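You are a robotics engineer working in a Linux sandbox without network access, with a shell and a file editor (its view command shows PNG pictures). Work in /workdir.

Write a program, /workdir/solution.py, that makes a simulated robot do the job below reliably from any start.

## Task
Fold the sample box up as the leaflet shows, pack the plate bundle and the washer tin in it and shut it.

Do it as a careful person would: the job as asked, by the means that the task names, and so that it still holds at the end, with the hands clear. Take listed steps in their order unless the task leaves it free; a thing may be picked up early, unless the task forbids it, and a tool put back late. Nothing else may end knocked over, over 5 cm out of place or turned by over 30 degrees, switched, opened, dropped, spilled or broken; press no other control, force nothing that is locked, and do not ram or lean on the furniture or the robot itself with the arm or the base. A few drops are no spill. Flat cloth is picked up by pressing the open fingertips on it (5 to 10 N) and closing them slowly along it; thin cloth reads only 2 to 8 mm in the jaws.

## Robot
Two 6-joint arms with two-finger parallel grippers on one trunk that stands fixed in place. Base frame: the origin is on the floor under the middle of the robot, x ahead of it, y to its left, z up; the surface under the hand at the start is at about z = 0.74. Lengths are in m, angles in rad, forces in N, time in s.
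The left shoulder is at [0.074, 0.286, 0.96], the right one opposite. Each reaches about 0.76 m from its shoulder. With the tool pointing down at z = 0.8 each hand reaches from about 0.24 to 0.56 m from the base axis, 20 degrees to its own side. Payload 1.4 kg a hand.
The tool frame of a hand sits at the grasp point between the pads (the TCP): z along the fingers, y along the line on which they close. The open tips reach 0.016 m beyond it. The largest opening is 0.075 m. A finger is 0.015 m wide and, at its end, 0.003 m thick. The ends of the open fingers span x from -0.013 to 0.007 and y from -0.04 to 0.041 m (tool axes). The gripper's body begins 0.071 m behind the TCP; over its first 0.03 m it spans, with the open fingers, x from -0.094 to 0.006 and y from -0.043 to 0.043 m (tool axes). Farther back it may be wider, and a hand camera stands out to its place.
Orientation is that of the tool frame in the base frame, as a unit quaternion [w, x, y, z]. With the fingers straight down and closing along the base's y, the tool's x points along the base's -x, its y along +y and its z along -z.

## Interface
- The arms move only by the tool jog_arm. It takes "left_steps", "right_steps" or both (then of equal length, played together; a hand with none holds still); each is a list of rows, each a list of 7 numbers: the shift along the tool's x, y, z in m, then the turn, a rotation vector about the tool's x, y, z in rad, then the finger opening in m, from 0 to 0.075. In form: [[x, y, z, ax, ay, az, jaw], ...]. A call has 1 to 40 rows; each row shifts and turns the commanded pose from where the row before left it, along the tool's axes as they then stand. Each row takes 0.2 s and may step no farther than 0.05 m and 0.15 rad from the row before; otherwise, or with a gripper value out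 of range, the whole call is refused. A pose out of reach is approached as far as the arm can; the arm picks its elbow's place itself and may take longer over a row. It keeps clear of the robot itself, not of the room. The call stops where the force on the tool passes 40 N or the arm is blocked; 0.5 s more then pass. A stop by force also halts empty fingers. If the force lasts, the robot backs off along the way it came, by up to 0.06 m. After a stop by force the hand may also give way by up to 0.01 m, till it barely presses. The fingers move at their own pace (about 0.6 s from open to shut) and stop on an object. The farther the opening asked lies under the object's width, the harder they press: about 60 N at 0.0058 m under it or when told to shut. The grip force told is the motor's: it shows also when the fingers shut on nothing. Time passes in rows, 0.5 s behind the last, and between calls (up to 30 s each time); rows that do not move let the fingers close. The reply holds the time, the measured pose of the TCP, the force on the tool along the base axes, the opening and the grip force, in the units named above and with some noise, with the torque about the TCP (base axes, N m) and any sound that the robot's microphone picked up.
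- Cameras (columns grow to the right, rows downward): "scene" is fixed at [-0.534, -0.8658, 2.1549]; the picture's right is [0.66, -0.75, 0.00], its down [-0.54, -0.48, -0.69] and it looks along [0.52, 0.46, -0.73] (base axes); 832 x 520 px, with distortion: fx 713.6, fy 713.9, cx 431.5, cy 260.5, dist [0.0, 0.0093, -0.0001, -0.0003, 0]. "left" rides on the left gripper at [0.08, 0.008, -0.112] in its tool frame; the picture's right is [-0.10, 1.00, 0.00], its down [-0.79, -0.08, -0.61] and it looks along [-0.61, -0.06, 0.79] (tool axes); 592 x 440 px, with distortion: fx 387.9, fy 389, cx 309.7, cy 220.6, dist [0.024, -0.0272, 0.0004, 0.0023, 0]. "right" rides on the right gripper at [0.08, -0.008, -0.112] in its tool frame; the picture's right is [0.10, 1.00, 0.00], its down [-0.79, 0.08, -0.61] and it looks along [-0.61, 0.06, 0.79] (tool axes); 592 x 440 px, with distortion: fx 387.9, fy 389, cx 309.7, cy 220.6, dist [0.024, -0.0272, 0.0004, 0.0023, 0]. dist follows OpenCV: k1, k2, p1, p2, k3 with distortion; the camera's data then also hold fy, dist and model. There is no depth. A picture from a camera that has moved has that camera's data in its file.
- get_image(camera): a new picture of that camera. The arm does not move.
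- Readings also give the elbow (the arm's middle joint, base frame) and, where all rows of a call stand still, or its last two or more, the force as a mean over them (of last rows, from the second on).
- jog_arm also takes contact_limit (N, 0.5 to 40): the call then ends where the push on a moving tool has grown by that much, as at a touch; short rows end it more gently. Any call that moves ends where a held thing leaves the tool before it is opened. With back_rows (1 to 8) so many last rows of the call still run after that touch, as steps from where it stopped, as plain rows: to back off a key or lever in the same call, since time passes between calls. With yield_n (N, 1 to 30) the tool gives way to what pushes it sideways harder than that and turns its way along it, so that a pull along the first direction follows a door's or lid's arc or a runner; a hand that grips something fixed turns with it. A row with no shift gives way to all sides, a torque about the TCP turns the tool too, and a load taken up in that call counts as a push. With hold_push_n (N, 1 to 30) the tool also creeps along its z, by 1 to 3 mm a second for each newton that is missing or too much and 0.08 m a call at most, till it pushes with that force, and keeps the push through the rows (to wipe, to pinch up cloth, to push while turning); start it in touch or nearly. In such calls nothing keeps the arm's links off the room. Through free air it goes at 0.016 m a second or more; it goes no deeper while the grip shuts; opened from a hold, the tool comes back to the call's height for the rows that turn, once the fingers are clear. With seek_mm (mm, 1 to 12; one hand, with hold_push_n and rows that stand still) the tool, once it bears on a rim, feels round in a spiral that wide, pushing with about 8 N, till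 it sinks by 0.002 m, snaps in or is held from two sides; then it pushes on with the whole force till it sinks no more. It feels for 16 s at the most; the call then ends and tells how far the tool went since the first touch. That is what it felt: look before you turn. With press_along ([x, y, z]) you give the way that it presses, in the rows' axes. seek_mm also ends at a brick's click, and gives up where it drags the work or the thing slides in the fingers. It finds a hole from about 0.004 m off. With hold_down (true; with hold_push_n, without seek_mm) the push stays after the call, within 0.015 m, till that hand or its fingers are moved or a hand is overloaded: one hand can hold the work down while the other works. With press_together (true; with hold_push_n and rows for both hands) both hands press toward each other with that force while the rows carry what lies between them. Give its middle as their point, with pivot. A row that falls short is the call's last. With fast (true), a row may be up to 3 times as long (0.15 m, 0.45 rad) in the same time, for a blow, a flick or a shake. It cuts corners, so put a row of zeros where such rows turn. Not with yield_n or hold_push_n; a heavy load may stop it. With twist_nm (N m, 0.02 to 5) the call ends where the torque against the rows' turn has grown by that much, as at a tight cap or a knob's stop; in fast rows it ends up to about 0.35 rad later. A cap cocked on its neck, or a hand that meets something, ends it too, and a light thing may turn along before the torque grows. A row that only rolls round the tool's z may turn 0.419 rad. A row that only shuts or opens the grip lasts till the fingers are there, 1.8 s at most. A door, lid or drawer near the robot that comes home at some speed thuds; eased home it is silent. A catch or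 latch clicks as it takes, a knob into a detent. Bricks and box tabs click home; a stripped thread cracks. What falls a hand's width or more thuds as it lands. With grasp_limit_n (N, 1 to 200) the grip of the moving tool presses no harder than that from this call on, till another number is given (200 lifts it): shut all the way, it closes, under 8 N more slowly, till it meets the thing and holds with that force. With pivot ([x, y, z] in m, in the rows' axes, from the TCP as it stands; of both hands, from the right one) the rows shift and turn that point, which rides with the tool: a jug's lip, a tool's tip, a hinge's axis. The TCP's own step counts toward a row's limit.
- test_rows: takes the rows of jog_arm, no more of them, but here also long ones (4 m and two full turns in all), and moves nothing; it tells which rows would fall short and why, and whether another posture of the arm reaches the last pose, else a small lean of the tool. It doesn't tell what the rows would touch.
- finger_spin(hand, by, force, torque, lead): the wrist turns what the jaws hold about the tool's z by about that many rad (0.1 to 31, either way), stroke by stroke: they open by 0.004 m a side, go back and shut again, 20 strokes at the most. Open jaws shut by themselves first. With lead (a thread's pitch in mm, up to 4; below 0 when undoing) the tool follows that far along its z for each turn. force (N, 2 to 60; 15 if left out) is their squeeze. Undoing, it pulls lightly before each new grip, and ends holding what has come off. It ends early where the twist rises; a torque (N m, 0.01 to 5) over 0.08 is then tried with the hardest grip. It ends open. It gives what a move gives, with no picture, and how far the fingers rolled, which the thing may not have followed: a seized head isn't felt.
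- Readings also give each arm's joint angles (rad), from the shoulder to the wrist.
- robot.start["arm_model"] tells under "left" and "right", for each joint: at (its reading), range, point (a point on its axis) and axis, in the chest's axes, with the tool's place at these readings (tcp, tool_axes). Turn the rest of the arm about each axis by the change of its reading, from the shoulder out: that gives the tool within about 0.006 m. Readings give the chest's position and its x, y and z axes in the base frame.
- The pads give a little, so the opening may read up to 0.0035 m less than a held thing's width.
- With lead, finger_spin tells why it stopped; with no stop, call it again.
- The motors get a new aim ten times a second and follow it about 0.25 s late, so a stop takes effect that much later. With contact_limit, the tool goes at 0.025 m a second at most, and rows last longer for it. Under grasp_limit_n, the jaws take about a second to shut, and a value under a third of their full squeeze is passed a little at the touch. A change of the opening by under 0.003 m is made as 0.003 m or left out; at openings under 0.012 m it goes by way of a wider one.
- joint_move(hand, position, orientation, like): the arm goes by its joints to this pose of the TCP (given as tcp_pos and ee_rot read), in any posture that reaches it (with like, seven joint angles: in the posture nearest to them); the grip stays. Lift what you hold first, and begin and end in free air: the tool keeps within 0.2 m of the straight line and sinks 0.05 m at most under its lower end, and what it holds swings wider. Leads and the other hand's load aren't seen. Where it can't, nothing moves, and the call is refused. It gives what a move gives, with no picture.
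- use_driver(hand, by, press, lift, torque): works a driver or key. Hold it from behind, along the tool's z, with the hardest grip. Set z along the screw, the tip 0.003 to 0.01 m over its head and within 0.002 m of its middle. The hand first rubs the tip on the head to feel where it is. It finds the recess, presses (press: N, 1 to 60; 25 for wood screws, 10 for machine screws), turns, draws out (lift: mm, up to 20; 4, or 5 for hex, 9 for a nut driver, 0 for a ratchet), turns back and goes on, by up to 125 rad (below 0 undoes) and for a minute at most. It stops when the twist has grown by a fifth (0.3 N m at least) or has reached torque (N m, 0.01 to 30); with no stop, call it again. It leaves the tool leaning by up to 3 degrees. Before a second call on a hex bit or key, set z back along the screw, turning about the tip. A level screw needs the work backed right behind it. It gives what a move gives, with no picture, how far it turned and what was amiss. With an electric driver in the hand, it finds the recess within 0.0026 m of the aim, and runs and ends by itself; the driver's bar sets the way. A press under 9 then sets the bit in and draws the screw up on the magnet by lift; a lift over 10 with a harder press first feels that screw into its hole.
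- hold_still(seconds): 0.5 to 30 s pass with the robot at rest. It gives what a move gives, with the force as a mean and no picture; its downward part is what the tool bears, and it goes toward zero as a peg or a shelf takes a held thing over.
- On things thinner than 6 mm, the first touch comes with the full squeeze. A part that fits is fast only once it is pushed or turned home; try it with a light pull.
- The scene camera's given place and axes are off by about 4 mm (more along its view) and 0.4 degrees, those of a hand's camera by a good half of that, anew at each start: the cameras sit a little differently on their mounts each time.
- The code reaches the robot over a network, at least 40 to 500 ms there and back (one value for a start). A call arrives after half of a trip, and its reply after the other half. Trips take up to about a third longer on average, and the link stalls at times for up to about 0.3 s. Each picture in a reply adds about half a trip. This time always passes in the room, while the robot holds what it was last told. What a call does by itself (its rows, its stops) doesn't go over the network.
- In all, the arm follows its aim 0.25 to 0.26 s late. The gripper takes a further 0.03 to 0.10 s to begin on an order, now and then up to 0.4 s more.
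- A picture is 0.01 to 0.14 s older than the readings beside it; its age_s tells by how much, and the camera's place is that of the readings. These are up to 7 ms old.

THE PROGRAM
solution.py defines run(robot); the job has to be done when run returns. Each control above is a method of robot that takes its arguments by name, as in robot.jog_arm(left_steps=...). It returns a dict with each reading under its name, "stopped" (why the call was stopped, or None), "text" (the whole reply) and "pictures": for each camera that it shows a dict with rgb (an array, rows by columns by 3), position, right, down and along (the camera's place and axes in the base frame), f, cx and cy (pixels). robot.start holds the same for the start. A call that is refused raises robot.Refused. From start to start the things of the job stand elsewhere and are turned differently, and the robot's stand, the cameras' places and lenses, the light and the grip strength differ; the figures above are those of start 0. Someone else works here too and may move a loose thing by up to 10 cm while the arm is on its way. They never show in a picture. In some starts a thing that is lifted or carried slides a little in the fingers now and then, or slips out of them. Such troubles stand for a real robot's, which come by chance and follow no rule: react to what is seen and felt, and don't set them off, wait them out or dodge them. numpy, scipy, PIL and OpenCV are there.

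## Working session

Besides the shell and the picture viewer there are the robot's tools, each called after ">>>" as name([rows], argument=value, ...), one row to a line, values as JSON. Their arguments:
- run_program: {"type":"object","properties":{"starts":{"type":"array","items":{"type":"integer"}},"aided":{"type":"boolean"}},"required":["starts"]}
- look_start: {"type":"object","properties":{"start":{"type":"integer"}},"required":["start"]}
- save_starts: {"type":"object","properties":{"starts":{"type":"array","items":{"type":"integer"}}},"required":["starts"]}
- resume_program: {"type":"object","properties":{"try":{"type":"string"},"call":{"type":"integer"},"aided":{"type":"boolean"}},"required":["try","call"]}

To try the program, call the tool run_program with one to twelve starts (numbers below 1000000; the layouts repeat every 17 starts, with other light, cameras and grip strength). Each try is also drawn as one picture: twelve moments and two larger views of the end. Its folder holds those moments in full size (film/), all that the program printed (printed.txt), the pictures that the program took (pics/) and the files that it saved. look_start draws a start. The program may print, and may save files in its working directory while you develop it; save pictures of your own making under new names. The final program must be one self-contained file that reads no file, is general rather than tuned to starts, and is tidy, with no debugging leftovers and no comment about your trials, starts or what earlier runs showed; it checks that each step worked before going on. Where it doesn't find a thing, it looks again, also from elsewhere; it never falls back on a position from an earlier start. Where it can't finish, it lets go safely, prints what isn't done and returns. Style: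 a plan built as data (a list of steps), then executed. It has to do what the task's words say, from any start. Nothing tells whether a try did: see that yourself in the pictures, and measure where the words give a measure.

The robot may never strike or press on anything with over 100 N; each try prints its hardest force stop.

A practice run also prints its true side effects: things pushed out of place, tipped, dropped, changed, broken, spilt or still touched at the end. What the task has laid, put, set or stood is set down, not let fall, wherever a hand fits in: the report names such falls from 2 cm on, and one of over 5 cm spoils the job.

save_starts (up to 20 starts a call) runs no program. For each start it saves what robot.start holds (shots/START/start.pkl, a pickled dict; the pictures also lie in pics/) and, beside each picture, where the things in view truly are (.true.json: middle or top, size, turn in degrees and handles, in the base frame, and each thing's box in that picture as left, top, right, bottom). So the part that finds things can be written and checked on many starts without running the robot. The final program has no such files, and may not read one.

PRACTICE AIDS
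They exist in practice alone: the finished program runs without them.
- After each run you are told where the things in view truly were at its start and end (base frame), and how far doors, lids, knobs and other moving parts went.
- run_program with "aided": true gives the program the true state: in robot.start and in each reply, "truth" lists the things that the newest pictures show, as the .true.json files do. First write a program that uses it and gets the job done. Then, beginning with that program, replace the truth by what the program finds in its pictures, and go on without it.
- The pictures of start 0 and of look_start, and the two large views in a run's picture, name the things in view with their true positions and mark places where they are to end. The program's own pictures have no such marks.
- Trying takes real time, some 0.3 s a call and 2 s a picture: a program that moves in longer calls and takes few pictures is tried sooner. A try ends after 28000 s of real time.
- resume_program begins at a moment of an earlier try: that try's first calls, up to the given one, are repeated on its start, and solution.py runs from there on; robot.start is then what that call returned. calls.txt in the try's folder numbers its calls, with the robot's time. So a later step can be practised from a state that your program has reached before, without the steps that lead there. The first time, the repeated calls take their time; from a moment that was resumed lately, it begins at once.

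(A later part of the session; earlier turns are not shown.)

```bash
cd /workdir; wc -l src/*; cat src/09_strokes.py
```

```text
   156 src/01_kin.py
    57 src/02_body.py
   116 src/03_card.py
   129 src/04_belief.py
   317 src/05_sight.py
   159 src/06_rig.py
   271 src/07_plan.py
   245 src/08_eyes.py
   337 src/09_strokes.py
   532 src/10_job.py
  2319 total


# ---------------------------------------------------------------- strokes
# A crease holds about 0.2 N m and springs back to six tenths of how far it was bent, so each is overfolded and held.
# No finger gets under a flat panel, so each is first cracked: held down while the rest of the blank is tipped up.

LEANS = np.arange(-0.7, 0.75, 0.1)
SLOW = 0.0025
HEEL = np.array([-0.094, 0, -0.071])
WALL = 0.0096


def on_panel(shape, name, along, out, depth=0.0):
    """A point of a panel, given from its crease's middle: along +x or +y, outward, and toward the inner face."""
    panel = PANELS[name]
    return apply(panel_poses(shape)[name], panel.hinge + along * np.abs(crease_axis(name)) + out * panel.out + depth * Z)


def panel_ways(shape, name):
    """The way toward a panel's far edge, and the way it moves when folded on."""
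    R = panel_poses(shape)[name][:3, :3]
    return R @ PANELS[name].out, R @ Z


def stances(closing, leans=LEANS, swivels=(0,), cants=(0,)):
    """Tool orientations that close along a level way: leaning in the fingers' plane, swivelled about the
    upright and canted sideways, each either way round, with how far they are from upright."""
    way, lean, swivel, cant = grid((1, -1), leans, swivels, cants).T[..., None]
    found = rot(swivel * Z) @ frame(-Z + 0 * way, np.cross(Z, closing) * way) @ rot(lean * Y) @ rot(cant * X)
    return found, (0.5 * lean ** 2 + 2 * cant ** 2 + 8 * swivel ** 2 * (np.ptp(swivels) < 1))[:, 0]


def edge_stances(out):
    found, costs = stances(out, swivels=(-0.1, 0, 0.1))
    return found, costs + 30 * np.maximum(0, found[:, 2, 0] - 0.35)


def any_stances():
    return stances(X, swivels=np.arange(0, 3.1, 0.26))


def above(key, height):
    return key._replace(point=key.point + height * Z, force=NONE, step=0.02, then=0)


def landing(key, height=0.07):
    """Keys that set the fingers down gently at a key."""
    return [above(key, height), above(key, 0.01), key._replace(force=NONE, step=SLOW, then=0), key]


def holding(point, panel, shape, force=22, jaw=0.05):
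    """Presses a panel on the table with the open fingers, while the box takes this shape."""
    keys = landing(Key(np.r_[point[:2], CARD], jaw, -force * Z))
    return Stroke(keys[:-1] + [keys[-1]._replace(shape=shape)], *any_stances(), (panel,), [keys[2], keys[0]])


def pinching(shape, wall, along, force):
    """Pinches a wall, sets it upright and presses the box down by it."""
    upright, thick, wide = {**shape, wall: 90}, *((WALL, 0.04) if wall == 'front wall' else (CARD, 0.06))
    key = Key(on_panel(upright, wall, along, width(wall) - 0.022, (thick - CARD) / 2), wide)
    shut = key._replace(jaw=thick - 0.002, shape=upright)
    keys = [above(key, 0.065), key, key._replace(jaw=0.03), key._replace(jaw=0.018), shut, shut, shut._replace(force=-force * Z)]
    return Stroke(keys, *stances(PANELS[wall].out), FRONT if wall == 'front wall' else (wall,), [shut, key._replace(jaw=0.04), above(key._replace(jaw=0.04), 0.065)])


def prying(shape, name, edge, along, end):
    """Cracks a crease of the flat blank: tips the blank up by a finger pressed against the opposite edge. The finger
    is first pressed on the table and then eased, so that it slides against the edge without leaving the table.
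    Its lowest corner has to lead, or it rides over the edge."""
    axis, out, length = crease_axis(edge), PANELS[edge].out, width(edge)

    def bent(angle):
        return {**shape, name: angle, edge: 0, 'held': name}

    def key(angle, reach, force, step, then=0):
        point = on_panel(bent(angle), edge, along, reach, -CARD / 2)
        return Key(point, 0.045, force, out, (0.6 * np.radians(angle) - 0.15) * axis, bent(angle), step, then)

    def lifting(share, lift, step, then=0):
        outward, onward = panel_ways(bent(share * end), edge)
        return key(share * end, length, -6 * outward + lift * onward, step, then)

    keys = landing(key(0, length + 0.008, -5 * Z, 0.02, FEEL)) + [key(0, length + 0.008, -9 * Z, 0.02)]
    keys += [key(0, length, -down * Z - 6 * out, 0.003) for down in (9, 8, 7, 6, 5, 4, 3, 2, 1)]
    keys += [lifting(0.08, 0.5, 0.003), lifting(0.35, 2, 0.007), lifting(0.7, 2, 0.007), lifting(1, 2, 0.007, 7),
             lifting(0.7, 0.6, 0.012), lifting(0.4, 0, 0.012), key(0.35 * end, length + 0.015, NONE, 0.012)]
    found, costs = edge_stances(out)
    trailing = np.maximum(0, -found[:, 2, 0] * (found[:, :, 0] @ out))
    return (Stroke(keys + [above(keys[-1], 0.05)], found, costs + 400 * trailing, (edge, 'base')),
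            holding(on_panel(bent(0), name, along, 0.021), name, bent(end), jaw=0.03))


def hoisting(shape, name, handle, along, spot, end):
    """Cracks a crease: tips the box up by a side that stands."""
    def bent(angle):
        return {**shape, name: angle, 'held': name}

    def grip(angle, depth=0.024):
        return on_panel(bent(angle), handle, along, width(handle) - depth)

    def key(share, jaw, pull=0.0, depth=0.024, step=0.008, then=0):
        angle = share * end
        way = (grip(angle + 1) - grip(angle)) / np.radians(1)
        turn = panel_poses(bent(angle))[handle][:3, :3] @ rot(-np.pi / 2 * crease_axis(handle))
        return Key(grip(angle, depth), jaw, pull * (0.25 * way / (way @ way) + 0.4 * Z), NONE, rotvec(turn), bent(angle), step, then)

    keys = [key(0, 0.04, depth=-0.04, step=0.02), key(0, 0.04, step=0.02), key(0, 0.001), key(0, 0.001),
            key(0.35, 0.001, 1), key(0.7, 0.001, 1), key(1, 0.001, 0.7, then=7), key(0.65, 0.001, 0.3), key(0.3, 0.001),
            key(0.3, 0.04), key(0.3, 0.04), key(0.3, 0.04, depth=-0.04, step=0.02)]
    found, costs = stances(PANELS[handle].out)
    return (Stroke(keys, found, costs + max(38 - end, 0) / 2 + max(42 - end, 0) / 8, (handle,)),
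            holding(on_panel(bent(0), name, *spot), name, bent(end), 20, 0.03))


def sweep_keys(bent, name, along, angles, lever, lean, jaws, finger):
    """A finger catches a cracked panel's edge and leads it through these angles. The edge of a narrow wing would jam
    if it had to slide along the finger early on."""
    axis, out, keys = crease_axis(name), PANELS[name].out, []
    caught = np.clip(lever * np.sin(np.radians(angles[0])) - 0.002, 0.006, 0.018)
    depths, first_torque = (([1.1, 1.7], [caught, 0.02]), 0.19) if 'wing' in name else (([0.4, 1], [0.008, 0.0135]), 0.125)
    for angle in angles:
        outward, onward = panel_ways(bent(angle), name)
        rise = np.arctan2(outward[2], outward @ out) % (2 * np.pi)
        tilt = np.interp(rise, [1.6, 2.2], [lean, 0])
        way = -outward if rise + tilt > np.pi / 2 else rot(-tilt * axis) @ -Z
        point = on_panel(bent(angle), name, along, width(name), -CARD / 2) + np.interp(rise, *depths) * way
        push = np.interp(rise, [0.55, 1.1], [max(0.2 / lever, 3.6), 0])
        torque = np.interp(angle, [0, 160], [first_torque, 0.267]) * np.interp(angle / angles[0], [1, 1.7], [0.3, 1])
        key = Key(np.maximum(point, [-1, -1, 0]), np.interp(angle, *jaws), torque / lever * onward - push * outward, finger * out, -tilt * axis, bent(angle), 0.007)
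        if not keys and angle < 40:
            keys = landing(key._replace(point=point * [1, 1, 0] + 0.012 * out, force=-2 * Z, step=0.02, then=FEEL))
            key = key._replace(point=point * [1, 1, 0] + 0.001 * Z, force=-push * out, step=0.005)
        elif not keys:
            beside = key._replace(point=point + 0.012 * out)
            keys = [above(beside, 0.06), above(beside, 0)]
        keys.append(key)
    return keys


def sweeping(shape, name, along, end, press):
    """Folds a cracked panel over, presses on it and lets it come back. A wing is first bent a little further, to get a
    better hold under it."""
    def sweep(start, end, count):
        return sweep_keys(lambda angle: {**shape, name: angle}, name, along, np.r_[start, np.linspace(start + 10, end, count)],
                          width(name), 0.2, ([70, 125], [0.045, 0.02]), 1)

    keys = sweep(max(shape[name], 5), end, 11)
    if 'wing' in name and shape[name] < 16:
        first, again = sweep(max(shape[name], 5), 54, 4), sweep(20, end, 11)
        keys = first + [first[-3]._replace(force=NONE), again[1]._replace(step=0.007), again[2]] + again[4:]
    last = keys[-1]._replace(then=8)
    back = [key._replace(force=NONE) for key in keys[-1:-4:-1]]
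    keys += [last._replace(force=-press * (Z + 0.25 * PANELS[name].out)) if press else last] + back + [above(back[-1], 0.06)]
    return Stroke(keys, *edge_stances(PANELS[name].out), (name, PANELS[name].parent))


def tucking(shape, ear, span, locked, end=150):
    """Turns an ear of a standing side inward with the narrow edge of the shut fingers, low down; over this span of
    its angles the hand turns with it. If the finger ends trail the hand, a side that is not locked bends over instead."""
    side = PANELS[ear].parent
    upward, along = np.sign(crease_axis(ear) @ PANELS[side].out), -0.017 * PANELS[side].out[0]

    def key(angle, force=0.0, depth=-0.0055, then=0):
        bent = {**shape, ear: angle}
        point = np.minimum(on_panel(bent, ear, along, 0.043, depth), [1, 1, 0.016])
        turn = np.radians(np.clip(angle, *span) - 90) * upward * Z
        return Key(point, 0.0, force * panel_ways(bent, ear)[1] * [1, 1, 0], NONE, turn, bent, 0.01, then)

    start = min(shape[ear], 90)
    first, last = key(start, depth=-0.028), key(0.58 * end, depth=-0.014)
    keys = [above(first, 0.06), first] + [key(angle, 3 if angle < 45 else 1.2) for angle in np.linspace(start + 10, end, 9)[:-1]]
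    keys += [key(end, 1.2, then=2), last, above(last, 0.06)]
    found, costs = stances(X, np.arange(-2, 3) * 0.15, np.arange(-2, 3) * 0.2, (-0.15, 0, 0.15, 0.3, -0.3))
    fingers = (rot(first.tilt) @ found)[:, :, 2]
    trailing = [fingers @ PANELS[side].out, fingers @ PANELS[ear].out]
    costs = costs + sum(3 * np.maximum(0, 0.003 * span[0] + trail) for trail in trailing) + 1 - np.ptp(span) / 102
    if not locked:
        costs += 80 * np.maximum(0, trailing[0] - 0.27 + 0.0044 * span[0]) + 120 * np.maximum(0, trailing[1] - 0.065)
    ahead = found[:, :, 0] @ PANELS[ear].out < 0
    return Stroke(keys, found[ahead], costs[ahead], (ear, side))


ROLL_PAUSE = -7


def rolling(shape, way):
    """Lifts the front wall by the inner wall's edge and rolls that over and down, till both lie between the fingers.
    A wall that has been rolled before and has sprung back is caught between the fingers from above."""
    def bent(angle):
        bend = max(angle - 90, 0) / 2
        return {**shape, 'front wall': angle - 2 * bend, 'wall top': bend, 'inner wall': bend}

    def key(point, jaw, force, state):
        return Key(np.r_[0.042 * way, point], jaw, np.array(force, float), Y, NONE, state, 0.007)

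    def over(state, force, away=0.0):
        return key(on_panel(state, 'inner wall', 0, 0.037, -CARD / 2 - away)[1:], 0.055, force, state)

    def astride(angle, push, away=0.0):
        state = {**shape, 'front wall': angle}
        return key(on_panel(state, 'front wall', 0, 0.044, -CARD / 2)[1:] + [0.045 - away, 0], 0.045, push * (Y - Z), state)

    start = sum(shape[name] for name in FRONT)
    if start < 70:
        keys = sweep_keys(bent, 'inner wall', 0.042 * way, np.r_[max(start, 6), np.linspace(start + 10, 90, 6)], 0.117, 0.45, ([25, 80], [0, 0.055]), -1)
    elif start < 120:
        keys = [above(over(shape, NONE, 0.015), 0.06), over(shape, NONE, 0.015), over(shape, (0, 1.5, -1))]
    else:
        first = astride(shape['front wall'], 1, 0.012)
        keys = [above(first, 0.08), first] + [astride(angle, 3.5) for angle in np.linspace(shape['front wall'], 90, 4)]
    keys += [over(bent(angle), force) for angle, force in ((120, (0, 3, -1.7)), (140, (0, 2.4, -3)), (160, (0, 1.5, -4.2))) if start < min(angle - 20, 120)]
    keys += [key(point, jaw, force, bent(angle)) for angle, point, jaw, force in (
        (180, (-0.039, min(0.058, keys[-1].point[2])), 0.055, (0, 0, -5.5)), (200, (-0.041, 0.042), 0.05, (0, -1, -6)),
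        (230, (-0.044, 0.025), 0.044, (0, -2, -6)), (240, (-0.052, 0.018), 0.036, (0, -1, -3)), (245, (-0.061, 0.014), 0.03, NONE))]
    free = key((-0.063, 0.02), 0.03, NONE, bent(270))
    found, costs = stances(Y, (-0.35, 0.35), (-0.08, 0, 0.08))
    used = (found[:, 2, 0] > 0) & (found[:, 0, 0] * way > 0)
    return Stroke(keys + [free, above(free, 0.07)], found[used], costs[used], FRONT + ('near front ear', 'far front ear'))


def latching(shape):
    """Presses the inner wall's two tabs home."""
    keys = []
    for x in (0.035, -0.035):
        key = Key(np.array([x, -0.0775, 0.059]), 0.0, -25 * Z, shape=shape)
        keys += [above(key, 0.035), key._replace(force=-3 * Z, step=0.005), key._replace(then=0.5), key._replace(force=NONE), above(key, 0.035)]
    return Stroke(keys, *stances(Y), FRONT)


def tipped(shape, angle, draw=0.0):
    """The shape with the tray tipped over its back edge, and drawn toward its front."""
    return {**shape, 'held': 'base', 'back wall': max(shape['back wall'], angle), 'moved': pose(p=-draw * Y) @ bending('back wall', -angle)}


def tilting(shape, along, start, top, draw):
    """Turns the tray over its back edge by a side, up to an angle and down onto its base. Once the lid lies on the
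    table, that folds the back wall. To spare the wrist, the box is drawn toward its front for that."""
    def key(angle, drawn=0.0, jaw=0.001, depth=0.027, step=0.006):
        bent = tipped(shape, angle, drawn)
        return Key(on_panel(bent, 'near side', along, width('near side') - depth), jaw, NONE, NONE, np.radians(top / 2 - angle) * X, bent, step)

    def pressing(angle, onward):
        return key(angle, draw)._replace(force=np.interp(angle, [0, 45, 90], [1, 2, 5]) * (onward * Y - Z))

    keys = [key(start, 0, 0.04, -0.04, 0.02), key(start, 0, 0.04, step=0.02), key(start), key(start), key(start, draw)]
    if top > start:
        keys += [pressing(angle, 0.3) for angle in np.linspace(start, top, 6)[1:-1]] + [pressing(top, 0.3)._replace(then=6)]
    keys += [pressing(angle, 0) for angle in np.linspace(top, 0, 5)[1:]] + [key(0), key(0, 0, 0.04), key(0, 0, 0.04), key(0, 0, 0.04, -0.04, 0.02)]
    return Stroke(keys, *stances(X, LEANS / 1.4), ('near side',))


def rocking(shape, spot, laid):
    """Presses the raised lid onto the table, which rocks the box over its back edge; it then takes the shape laid."""
    hold = holding(np.array(spot), 'lid', laid, jaw=0.035)
    arc = [Key(apply(panel_poses(bent)['lid'], np.r_[spot, CARD + 0.006]), 0.035, shape=bent, step=0.005)
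           for bent in (tipped(shape, share * shape['back wall']) for share in (0, 0.35, 0.7))]
    arc.insert(0, above(arc[0], 0.05)._replace(shape=shape))
    return hold._replace(keys=arc + [key._replace(shape=laid) for key in hold.keys[2:]], leave=hold.leave[:1] + arc[::-1])


def lid_at(shape, angle):
    """The shape with the lid turned this far from the table: the back wall goes first."""
    lid = max(shape['lid'], angle - 90)
    return {**shape, 'back wall': angle - lid, 'lid': lid}


def lid_key(shape, angle, push=None):
    """The shut fingers lead the lid near its front edge."""
    bent = lid_at(shape, angle)
    outward, onward = panel_ways(bent, 'lid')
    tilt = np.interp(angle, [90, 130], [0.3, 0])
    way = -outward if np.radians(angle) + tilt > np.pi / 2 else rot(-tilt * X) @ -Z
    point = on_panel(bent, 'lid', 0.025, width('lid') + CARD / 2, -CARD / 2) + np.interp(angle, [120, 150], [0.022, 0.035]) * way
    push = np.interp(angle, [80, 100, 150], [0.8, 1.6, 1.2]) if push is None else push
    return Key(point + 0.003 * Y * (angle < 150), 0.0, push * onward - np.interp(angle, [30, 70], [1.5, 0]) * outward, NONE, -tilt * X, bent, 0.012)


def shutting(shape):
    """One hand leads the lid down while the other pushes the flap in behind the front wall."""
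    def flap_key(angle, flap, push, away=0.0):
        bent = {**lid_at(shape, angle), 'flap': flap}
        return Key(on_panel(bent, 'flap', -0.02, 0.031, -0.0035 - away), 0.0, push * panel_ways(bent, 'flap')[1], NONE, NONE, bent, 0.008)

    loose = max(shape['flap'], 58)
    steps = [(135, loose, 0, 0.045), (150, loose, 0, 0.025), (150, loose, 0, 0.003), (152, 85, 2), (154, 106, 4), (159, 106, 4), (164, 106, 4), (167, 106, 4)]
    start = min(shape['back wall'] + shape['lid'], 122)
    lid = [lid_key(shape, angle) for angle in np.linspace(start, 124, 2 + int((124 - start) / 11))]
    behind = lid[0]._replace(point=lid[0].point + 0.02 * Y)
    lid, flap = [above(behind, 0.08), above(behind, 0)] + lid, [flap_key(*step) for step in steps]
    flap = [flap[0]._replace(shape=key.shape, step=0.02) for key in lid] + flap
    lid += [lid_key(shape, step[0]) for step in steps] + [lid_key(shape, *step) for step in ((169, 2), (175, 2.5), (180, 3), (180, 5), (180, 0))]
    lid.append(above(lid[-1], 0.06))
    away = [flap[-1]._replace(point=flap[-1].point + shift, force=NONE) for shift in ([0, -0.02, 0.012], [0, -0.04, 0.03])]
    flap += [away[min(i, 1)]._replace(shape={**key.shape, 'flap': 90}) for i, key in enumerate(lid[len(flap):])]
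    slopes, swings, rolls = grid((0.7, 0.8, 0.9), np.arange(-2, 3) * 0.25, np.arange(12) * np.pi / 6).T[..., None]
    pokes = frame(np.sin(slopes) * (rot(swings * Z) @ Y) - np.cos(slopes) * Z, Z) @ rot(rolls * Z)
    return (Stroke([key._replace(shape=other.shape) for key, other in zip(lid, flap)], *stances(Y, swivels=(-0.2, 0, 0.2)), ('lid', 'flap')),
            Stroke(flap, pokes, ((slopes - 0.8) ** 2 + 0.5 * swings ** 2)[:, 0], ('base',)))


def drag_keys(start, end, force):
    """Fingers that press down at one key take what is under them along to another, by their friction."""
    way = unit(end.point - start.point)
    start, end = start._replace(force=-force * Z), end._replace(point=end.point + 0.003 * way, force=-force * Z, step=0.008)
    pull = force * (0.55 * way - Z)
    return landing(start) + [start._replace(force=pull), end._replace(force=pull), end, above(end, 0.004), above(end, 0.07)]


def dragging(shape, move, spot):
    """Slides the box by a flat panel; move is its new pose in its own frame."""
    start = Key(np.r_[spot, CARD], 0.05)
    end = start._replace(point=apply(move, start.point), tilt=rotvec(move[:3, :3]), shape={**shape, 'moved': move})
    return Stroke(drag_keys(start, end, 9), *any_stances(), ('base', 'lid'))


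def nudging(name, start, goal):
    """Slides an item by its top."""
    return Stroke(drag_keys(*(Key(np.r_[place[:2], 0.016], 0.0) for place in (start, goal)), 6), *any_stances(), (name,))


def towing(shape, move):
    """Slides the tray by its front wall."""
    grip = pinching(shape, 'front wall', 0, 0)
    moved = [key._replace(point=apply(move, key.point), tilt=rotvec(move[:3, :3]), shape={**shape, 'moved': move}, step=0.008) for key in grip.leave]
    pull = moved[0]._replace(force=1.3 * unit(moved[0].point - grip.keys[-1].point))
    return grip._replace(keys=grip.keys + [pull] + moved, leave=())


def carrying(name, start, goal, turn, height):
    """Picks an item up at one place (x, y, yaw) and sets it down, turned by so much, at another."""
    item = ITEMS[name]
    pick = Key(np.r_[start[:2], 0.003], 0.075, NONE, NONE, -turn * Z, None, 0.006)
    put = Key(np.r_[goal[:2], height + 0.0035], 0.0, item.weight * Z, NONE, NONE, None, 0.004)
    loose = put._replace(jaw=item.across + 0.012, force=NONE)
    keys = [above(pick, 0.08), above(pick, 0.02), pick, above(pick, 0.08)._replace(jaw=0.0, force=put.force, step=0.012),
            above(put, 0.11)._replace(force=put.force), above(put, 0.012)._replace(force=put.force, step=0.012), put, loose, above(loose, 0.1)]
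    return Stroke(keys, *stances(rot(goal[2] * Z) @ Y), (name,))
```

```bash
cd /workdir; cat src/10_job.py | sed -n 1,330p
```

```text
# ---------------------------------------------------------------- the work

ROOM_INSIDE = np.array([[-0.07, -0.062], [0.07, 0.076]])
BERTHS = np.array([(1, 0), (-1, 0), (0, 1), (0, -1), (1, 1), (-1, 1), (1, -1), (-1, -1)])


def wrapped(angle, period=2 * np.pi):
    return (angle + period / 2) % period - period / 2


def protrusion(name, place):
    """How far an item at a place in the box's frame stands out of the room that the shut box leaves."""
    points = item_outline(name, on_table(place))[:, :2]
    return max((ROOM_INSIDE[0] - points).max(), (points - ROOM_INSIDE[1]).max())


class Job:
    """Does the steps of a plan, and checks each in the pictures."""

    def __init__(self, robot):
        self.belief, self.room = Belief(robot.start), Room()
        self.rig = Rig(robot, self.belief)
        self.planner = Planner(self.rig, self.room)
        self.eyes = Eyes(self.rig, self.planner)
        self.station = self.zone = self.doubts = self.way_back = None
        self.attempt, self.not_set_down = 0, set()

    # ---- strokes

    def pairs(self, roles, strokes):
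        """Options for Planner.best_of: the hand at the box's 'front' or 'lid' end does each (stroke, the other hand's)."""
        front = 'left' if self.belief.sense > 0 else 'right'
        hands = [front if role == 'front' else OTHER[front] for role in roles]
        return [dict(zip((hand, OTHER[hand]), pair)) for hand in hands for pair in strokes]

    def follow(self, stances, ways):
        """Leads the hands through {hand: keys} in step, staying where the first hand's keys say so."""
        (first, keys), rise = next(iter(ways.items())), 0.0
        stops = [number for number, key in enumerate(keys[:-1], 1) if key.then] + [len(keys)]
        for start, stop in zip([0] + stops, stops):
            self.rig.move({h: [shifted(self.planner.aim(stances[h], key), rise * Z) for key in way[start:stop]] for h, way in ways.items()})
            if keys[stop - 1].then == FEEL:
                rise = np.clip(self.rig.miss(first)[2], -0.004, 0.004)
            elif keys[stop - 1].then:
                self.rig.wait(keys[stop - 1].then)

    def take_places(self, strokes, stances):
        aims = {h: self.planner.aim(stances[h], stroke.keys[0]) for h, stroke in strokes.items()}
        self.planner.travel({**aims, **{h: PARK[h] for h in SIDE if h not in aims}})

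    def choose(self, options):
        """The strokes and stances of the best option, after sliding the box to where one is easy if none is."""
        cost, strokes, stances = self.planner.best_of(options, self.belief.box())
        cost += self.crowding(self.belief.x[:3])
        place = self.better_place(options, cost) if cost > EASY / (1 + self.attempt) else None
        if place is not None:
            self.slide(place)
            cost, strokes, stances = self.planner.best_of(options, self.belief.box())
        if strokes is None:
            raise Failure('the hands find no room for it')
        return strokes, stances

    def prepare(self, strokes, stances):
        self.take_places(strokes, stances)
        for hand in strokes:
            self.eyes.glance(hand)

    def perform(self, strokes, stances):
        """One hand may hold the box first and let go last."""
        holds = {h: stroke for h, stroke in strokes.items() if stroke.leave}
        for hand, hold in holds.items():
            self.follow(stances, {hand: hold.keys})
        self.follow(stances, {h: stroke.keys for h, stroke in strokes.items() if h not in holds})
        for hand, hold in holds.items():
            self.follow(stances, {hand: hold.leave})

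    def fold(self, options, expected):
        """Does the best of the options, after which some creases should have about these angles."""
        chosen = self.choose(options)
        self.prepare(*chosen)
        self.doubts = list(expected)
        self.perform(*chosen)
        self.belief.assume(expected, 0.15)

    # ---- where the box lies

    def outlines(self, places):
        """The box's outline at these places, as balls."""
        return as_balls(apply(self.belief.box(places), box_outline(self.belief.shape)[EDGE_CUT][::2]), 0.002)

    def crowding(self, places):
        outlines = self.outlines(places)
        return HARD * ramp(np.minimum(self.room.gap(outlines), trunk_gap(outlines)), 0.011, 0.002)

    def survey(self):
        """Finds everything, and chooses the station, the place where both hands get at all sides of the box, and the zone
        to be kept free. The more cramped the station is, the wider that is, as the box will have to be shifted about."""
        self.eyes.survey()
        now, sense = self.belief.x[:3], self.belief.sense
        ideal = np.array([np.clip(self.room.edge + 0.125, 0.405, 0.43), 0.09 * sense, now[2] - wrapped(now[2], np.pi)])
        changes = grid(np.arange(-0.12, 0.031, 0.005), np.arange(-0.05, 0.051, 0.01), np.arange(-2, 3) * 0.08)
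        places = ideal + changes
        outlines = self.outlines(places)
        cost = changes ** 2 @ [2500, 1500, 60] + strain(self.room.gap(outlines), 0.03) + self.crowding(places)
        cost += 1.5 * ramp(self.room.item_gap(outlines), 0.05, 0.04) + 5 * self.room.on_brink(places[:, 0] - 0.151, 0.006)
        if cost.min() >= IMPOSSIBLE:
            raise Failure('the table seems to have no room for the blank')
        self.station = places[cost.argmin()]
        way = [self.room.from_blank(self.belief.box(place)) for place in np.linspace(now, self.station, 9)]
        self.zone = np.minimum(np.min(way, 0) - 0.012, way[-1] - max(0.038, 0.03 + ideal[0] - self.station[0]))

    def better_place(self, options, cost):
        """A place about the station where one of the options is easier than this; None if there is none."""
        changes = grid(np.arange(-2, 6) * 0.0125, np.arange(-2, 3) * 0.04, np.arange(-3, 4) * 0.1)
        places = self.station + changes[np.argsort(changes ** 2 @ [2500, 400, 40])]
        loose = self.room.item_gap(self.outlines(places), [name for name in ITEMS if self.unpacked(name) < 0.02])
        places = places[(self.crowding(places) == 0) & (loose > 0.01)]
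        best = min(0.7 * cost, IMPOSSIBLE), None
        for count, place in enumerate([*places[:16], *self.planner.dice.permutation(places[16:])[:90]]):
            best = min(best, (self.planner.best_of(options, self.belief.box(place))[0], place), key=lambda b: b[0])
            if (best[1] is not None and best[0] < EASY * (0.5 + count / 100)) or (count > 50 and cost < IMPOSSIBLE):
                break
        return best[1]

    def distance_to(self, place):
        """How far the box's ends are from where they would be at a place."""
        ends = np.array([[0, -0.1, 0], [0, 0.22, 0]])
        return np.linalg.norm(apply(self.belief.box(place), ends) - apply(self.belief.box(), ends), axis=1).max()

    def next_place(self, place):
        """The end of the next piece of the way to a place; it keeps nearer to the robot if something is in the way."""
        now = self.belief.x[:3]
        goals = now + (place - now) / np.ceil(self.distance_to(place) / 0.085) - np.arange(5)[:, None] * 0.008 * X
        gaps = self.room.gap(self.outlines(now + np.linspace(0, 1, 6)[:, None, None] * (goals - now)))
        return goals[(gaps[1:].min(0) > min(0.001, gaps[0, 0] - 0.002)).argmax()]

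    def ways_to_slide(self, move):
        """The tray is towed if it stands on its base; else both hands drag the card that lies flat."""
        shape, on_base = self.belief.shape, self.belief.lies_on == 'base'
        if self.belief.fixed and on_base:
            return self.pairs(('front', 'lid'), [(towing(shape, move),)])
        spots = grid((-0.05, 0.01) if on_base else (0.138, 0.16), (0.22, 0.17) if on_base else (0.265, 0.24), (0, -0.055, 0.055))
        return self.pairs(('front',), [[dragging(shape, move, (x, y)) for y in ys] for *ys, x in spots])

    def slide(self, place):
        """Slides the box to a place, a piece at a time, as far as the hands can."""
        for near_enough in np.linspace(0.008, 0.016, 6):
            if self.distance_to(place) < near_enough:
                return
            goal, box = self.next_place(place), self.belief.box()
            _, strokes, stances = self.planner.best_of(self.ways_to_slide(inv(box) @ self.belief.box(goal)), box)
            if strokes is None:
                return
            self.prepare(strokes, stances)
            self.doubts = []
            self.perform(strokes, stances)
            self.belief.place(goal, 0.006, 0.025)
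            self.take_stock()

    def bring_to_station(self):
        self.slide(self.station)

    # ---- folding

    def holds(self, spots, shape, force=22):
        return [holding(spot, list(PANELS)[panel_at(np.array(spot))], shape, force) for spot in spots]

    def sides(self):
        """The two sides, the one that stands higher first."""
        return sorted(SIDES, key=self.belief.shape.get, reverse=True)

    def crack_first_side(self):
        """That is the far one, unless the hands have much more room for the near one."""
        def options(name, edge):
            return self.pairs(('front', 'lid'), [prying(self.belief.shape, name, edge, along, 46 + 3 * self.attempt) for along in (0, -0.03)])

        far, near = (self.planner.best_of(options(*order), self.belief.box())[0] for order in (SIDES, SIDES[::-1]))
        name, edge = SIDES[::-1] if far > EASY and near <= far else SIDES
        self.fold(options(name, edge), {name: 14})

    def crack_second_side(self):
        handle, name = self.sides()
        self.hoist(name, [(handle, along, (spot, 0.021)) for along, spot in ((-0.03, 0.03), (-0.03, 0), (0.03, -0.03))], 46)

    def hoist(self, name, grips, end):
        strokes = [hoisting(self.belief.shape, name, *grip, angle) for angle in np.arange(end + 3 * self.attempt, 33, -4) for grip in grips]
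        self.fold(self.pairs(('front', 'lid'), strokes), {name: 16})

    def stand_up(self, rank):
        shape, side, end = self.belief.shape, self.sides()[rank], 140 + 3 * self.attempt
        press = 20 if side == 'far side' else 12
        holds = self.holds(((0.02, 0.06), (-0.02, 0.06), (0, 0.11)), {**shape, side: end})
        self.fold(self.pairs(('front',), [(sweeping(shape, side, -0.03, end, press), hold) for hold in holds]),
                  {side: 82, **{ear: shape[ear] for ear in carried_by([side])[1:]}})

    def tuck(self, ear, holders):
        shape, side, options = self.belief.shape, PANELS[ear].parent, []
        for span in ((13, 115), (35, 115), (13, 85), (60, 115), (13, 62), (90, 115)):
            for role, spot in holders.items():
                options += self.pairs((role,), [(tucking(shape, ear, span, side in self.belief.fixed), *self.holds([spot], shape, 12))])
        self.fold(options, {side: shape[side] - 4, ear: 85})

    def roll(self):
        """Rolls the front wall over the ears, while the other hand sets first one side upright and then the other."""
        shape = self.belief.shape
        strokes, stances = self.choose(self.pairs(('front',), [(rolling(shape, way), pinching(shape, 'far side', 0.045, 10)) for way in (1, -1)]))
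        self.prepare(strokes, stances)
        (hand, stroke), (other, hold) = strokes.items()
        self.doubts, pause = ['wall top', 'far side', 'near side'], stroke.keys[ROLL_PAUSE - 1]
        self.follow(stances, {other: hold.keys})
        self.follow(stances, {hand: stroke.keys[:ROLL_PAUSE]})
        if self.rig.miss(hand) @ unit(self.rig.aim[hand].force) > 0.008:
            raise Failure('the wall has slipped off the finger')
        self.belief.assume({name: pause.shape[name] for name in FRONT})
        rest = Stroke(stroke.keys[ROLL_PAUSE - 1:], stances[hand][None], np.zeros(1), tuple(PANELS))
        holds = [pinching(self.belief.shape, 'near side', along, 12) for along in (0.045, 0.06)]
        _, second, second_stances = self.planner.best_of([{hand: rest, other: hold} for hold in holds], self.belief.box())
        if second:
            self.follow(stances, {other: hold.leave})
            hold, stances = second[other], second_stances
            self.planner.travel({other: self.planner.aim(stances[other], hold.keys[0])})
            self.follow(stances, {other: hold.keys})
        self.follow(stances, {hand: stroke.keys[ROLL_PAUSE:-2]})
        self.squeeze_wall(hand, self.planner.aim(stances[hand], stroke.keys[-2]))
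        self.follow(stances, {hand: stroke.keys[-2:]})
        self.follow(stances, {other: hold.leave})
        if self.rig.clicks:
            self.doubts = []
            self.belief.fix(dict.fromkeys(TRAY, 90))

    def squeeze_wall(self, hand, astride):
        """Squeezes the inner wall in. The fingers then hold it lightly, while the heel of the hand presses its tabs home."""
        rig = self.rig
        if rig.grip(hand, 0.0, 8, grasp_limit_n=200) < WALL + 0.004:
            rig.grip(hand, 0.0, 6, grasp_limit_n=9)
            press = shifted(astride, (TABLE + 0.056 - apply(astride.pose, HEEL)[2]) * Z)._replace(jaw=0.0, force=-25 * Z, at=HEEL, step=0.005)
            rig.move({hand: [press] * 3})
        rig.grip(hand, 0.02, 5, grasp_limit_n=200)

    def latch(self):
        self.fold(self.pairs(('front',), [(latching(self.belief.shape),)]), {name: 90 for name in FRONT})

    def tilt(self, tops):
        """Tips the tray up to the first of these angles that the hands can do, and sets it down on its base."""
        shape = self.belief.shape
        start = shape['back wall'] * (self.belief.lies_on == 'back wall')
        strokes = [tilting(shape, along, start, max(top, start), draw) for top in tops for draw in (0, 0.05, 0.08) for along in (0.05, 0.03)]
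        strokes = [(stroke._replace(costs=stroke.costs + number // 6 * 3),) for number, stroke in enumerate(strokes)]
        chosen = self.choose(self.pairs(('front', 'lid'), strokes))
        self.prepare(*chosen)
        self.doubts, self.belief.rests = [], EITHER_WAY
        self.perform(*chosen)
        self.belief.assume({'back wall': max(shape['back wall'], 0.45 * tops[0])}, 0.15)

    def fold_in(self, name, along, end, press, spots):
        """Folds a panel of the lid, while the other hand presses the lid onto the table."""
        belief, end = self.belief, end + 3 * self.attempt
        laid = {**belief.shape, 'held': 'back wall', 'lid': 0}
        holds = [rocking(belief.shape, spot, {**laid, name: end}) for spot in spots]
        strokes, stances = self.choose(self.pairs(('lid',), [(sweeping(laid, name, along, end, press), hold) for hold in holds]))
        (hand, stroke), (other, hold) = strokes.items()
        self.prepare({other: hold}, stances)
        self.doubts, belief.rests = [name], ['back wall']
        try:
            self.follow(stances, {other: hold.keys})
            belief.loosen(0.002, 0.015, 0.03)
            self.planner.travel({hand: self.planner.aim(stances[hand], stroke.keys[0])})
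            self.eyes.glance(hand)
            self.follow(stances, {hand: stroke.keys})
            belief.assume({name: 0.6 * end}, 0.15)
            self.planner.travel({hand: PARK[hand]})
            self.follow(stances, {other: hold.leave})
        finally:
            belief.rests = EITHER_WAY

    def shut(self):
        """The packed items go with the box from here on. The shut lid has to hide them."""
        self.room.items.clear()
        self.fold(self.pairs(('lid',), [shutting(self.belief.shape)]), {'back wall': 89, 'lid': 92})
        sights = self.eyes.watch(['lid'], np.zeros(len(PANELS)))
        if any(spot_item(name, sights) is not None for name in ITEMS):
            self.rig.wait(25)
            self.belief.assume({'back wall': 35, 'lid': 15}, 0.15)
            raise Failure('the lid has sprung open')
        self.belief.assume({'flap': 87}, 0.03)

    # ---- the things to pack

    def beside_box(self, place):
        """A place on the table in the box's frame."""
        T = inv(self.belief.box()) @ on_table(place)
        return np.array([T[0, 3], T[1, 3], np.arctan2(T[1, 0], T[0, 0])])

    def gripping(self, hand, name):
        return abs(self.rig.opening(hand) - ITEMS[name].across + 0.001) < 0.006

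    def best_carry(self, name, start, goals, height):
        strokes = [(carrying(name, start, goal, turn, height),) for goal in goals
                   for turn in sorted((0, 0.8, -0.8, 1.6, -1.6) if is_round(name) else wrapped(goal[2] - start[2] + np.array([0, np.pi])), key=abs)]
        return self.planner.best_of(self.pairs(('lid', 'front'), strokes), self.belief.box())

    def nudge(self, name):
        """Drags an item that lies outside the tray a little toward a free spot."""
        now = self.beside_box(self.room.items[name])
        goals = [now + 0.06 * unit((spot - now) * [1, 1, 0]) for spot in self.free_spots(name, (0,))]
        _, strokes, stances = self.planner.best_of(self.pairs(('lid', 'front'), [(nudging(name, now, goal),) for goal in goals]), self.belief.box())
        if strokes and self.unpacked(name) > 0.08:
            self.take_places(strokes, stances)
            self.perform(strokes, stances)

    def pick_up(self, name, goals, height):
        """Takes an item in such a way that it can be set down at one of the goals; gives the stances and the keys left."""
        self.eyes.find_item(name)
        self.room.free_about_items()
        start = self.beside_box(self.room.items[name])
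        _, strokes, stances = self.best_carry(name, start, goals, height)
        if strokes is None:
            self.nudge(name)
            raise Failure('no hand could grip the %s where it lay' % name)
        self.take_places(strokes, stances)
        (hand, stroke), = strokes.items()
        seen = self.eyes.spot(name, [self.eyes.sight(hand)], self.room.items[name])
        change = self.beside_box(self.room.items[name]) - start
        turn = 0.0 if is_round(name) else wrapped(change[2], np.pi)
        if not seen or np.linalg.norm(change[:2]) > 0.025 or abs(turn) > 0.3:
            raise Failure('the %s is not where it was' % name)
        keys = [key._replace(point=key.point + change * [1, 1, 0], tilt=key.tilt + turn * Z) for key in stroke.keys[:4]]
        self.follow(stances, {hand: keys[:3]})
```

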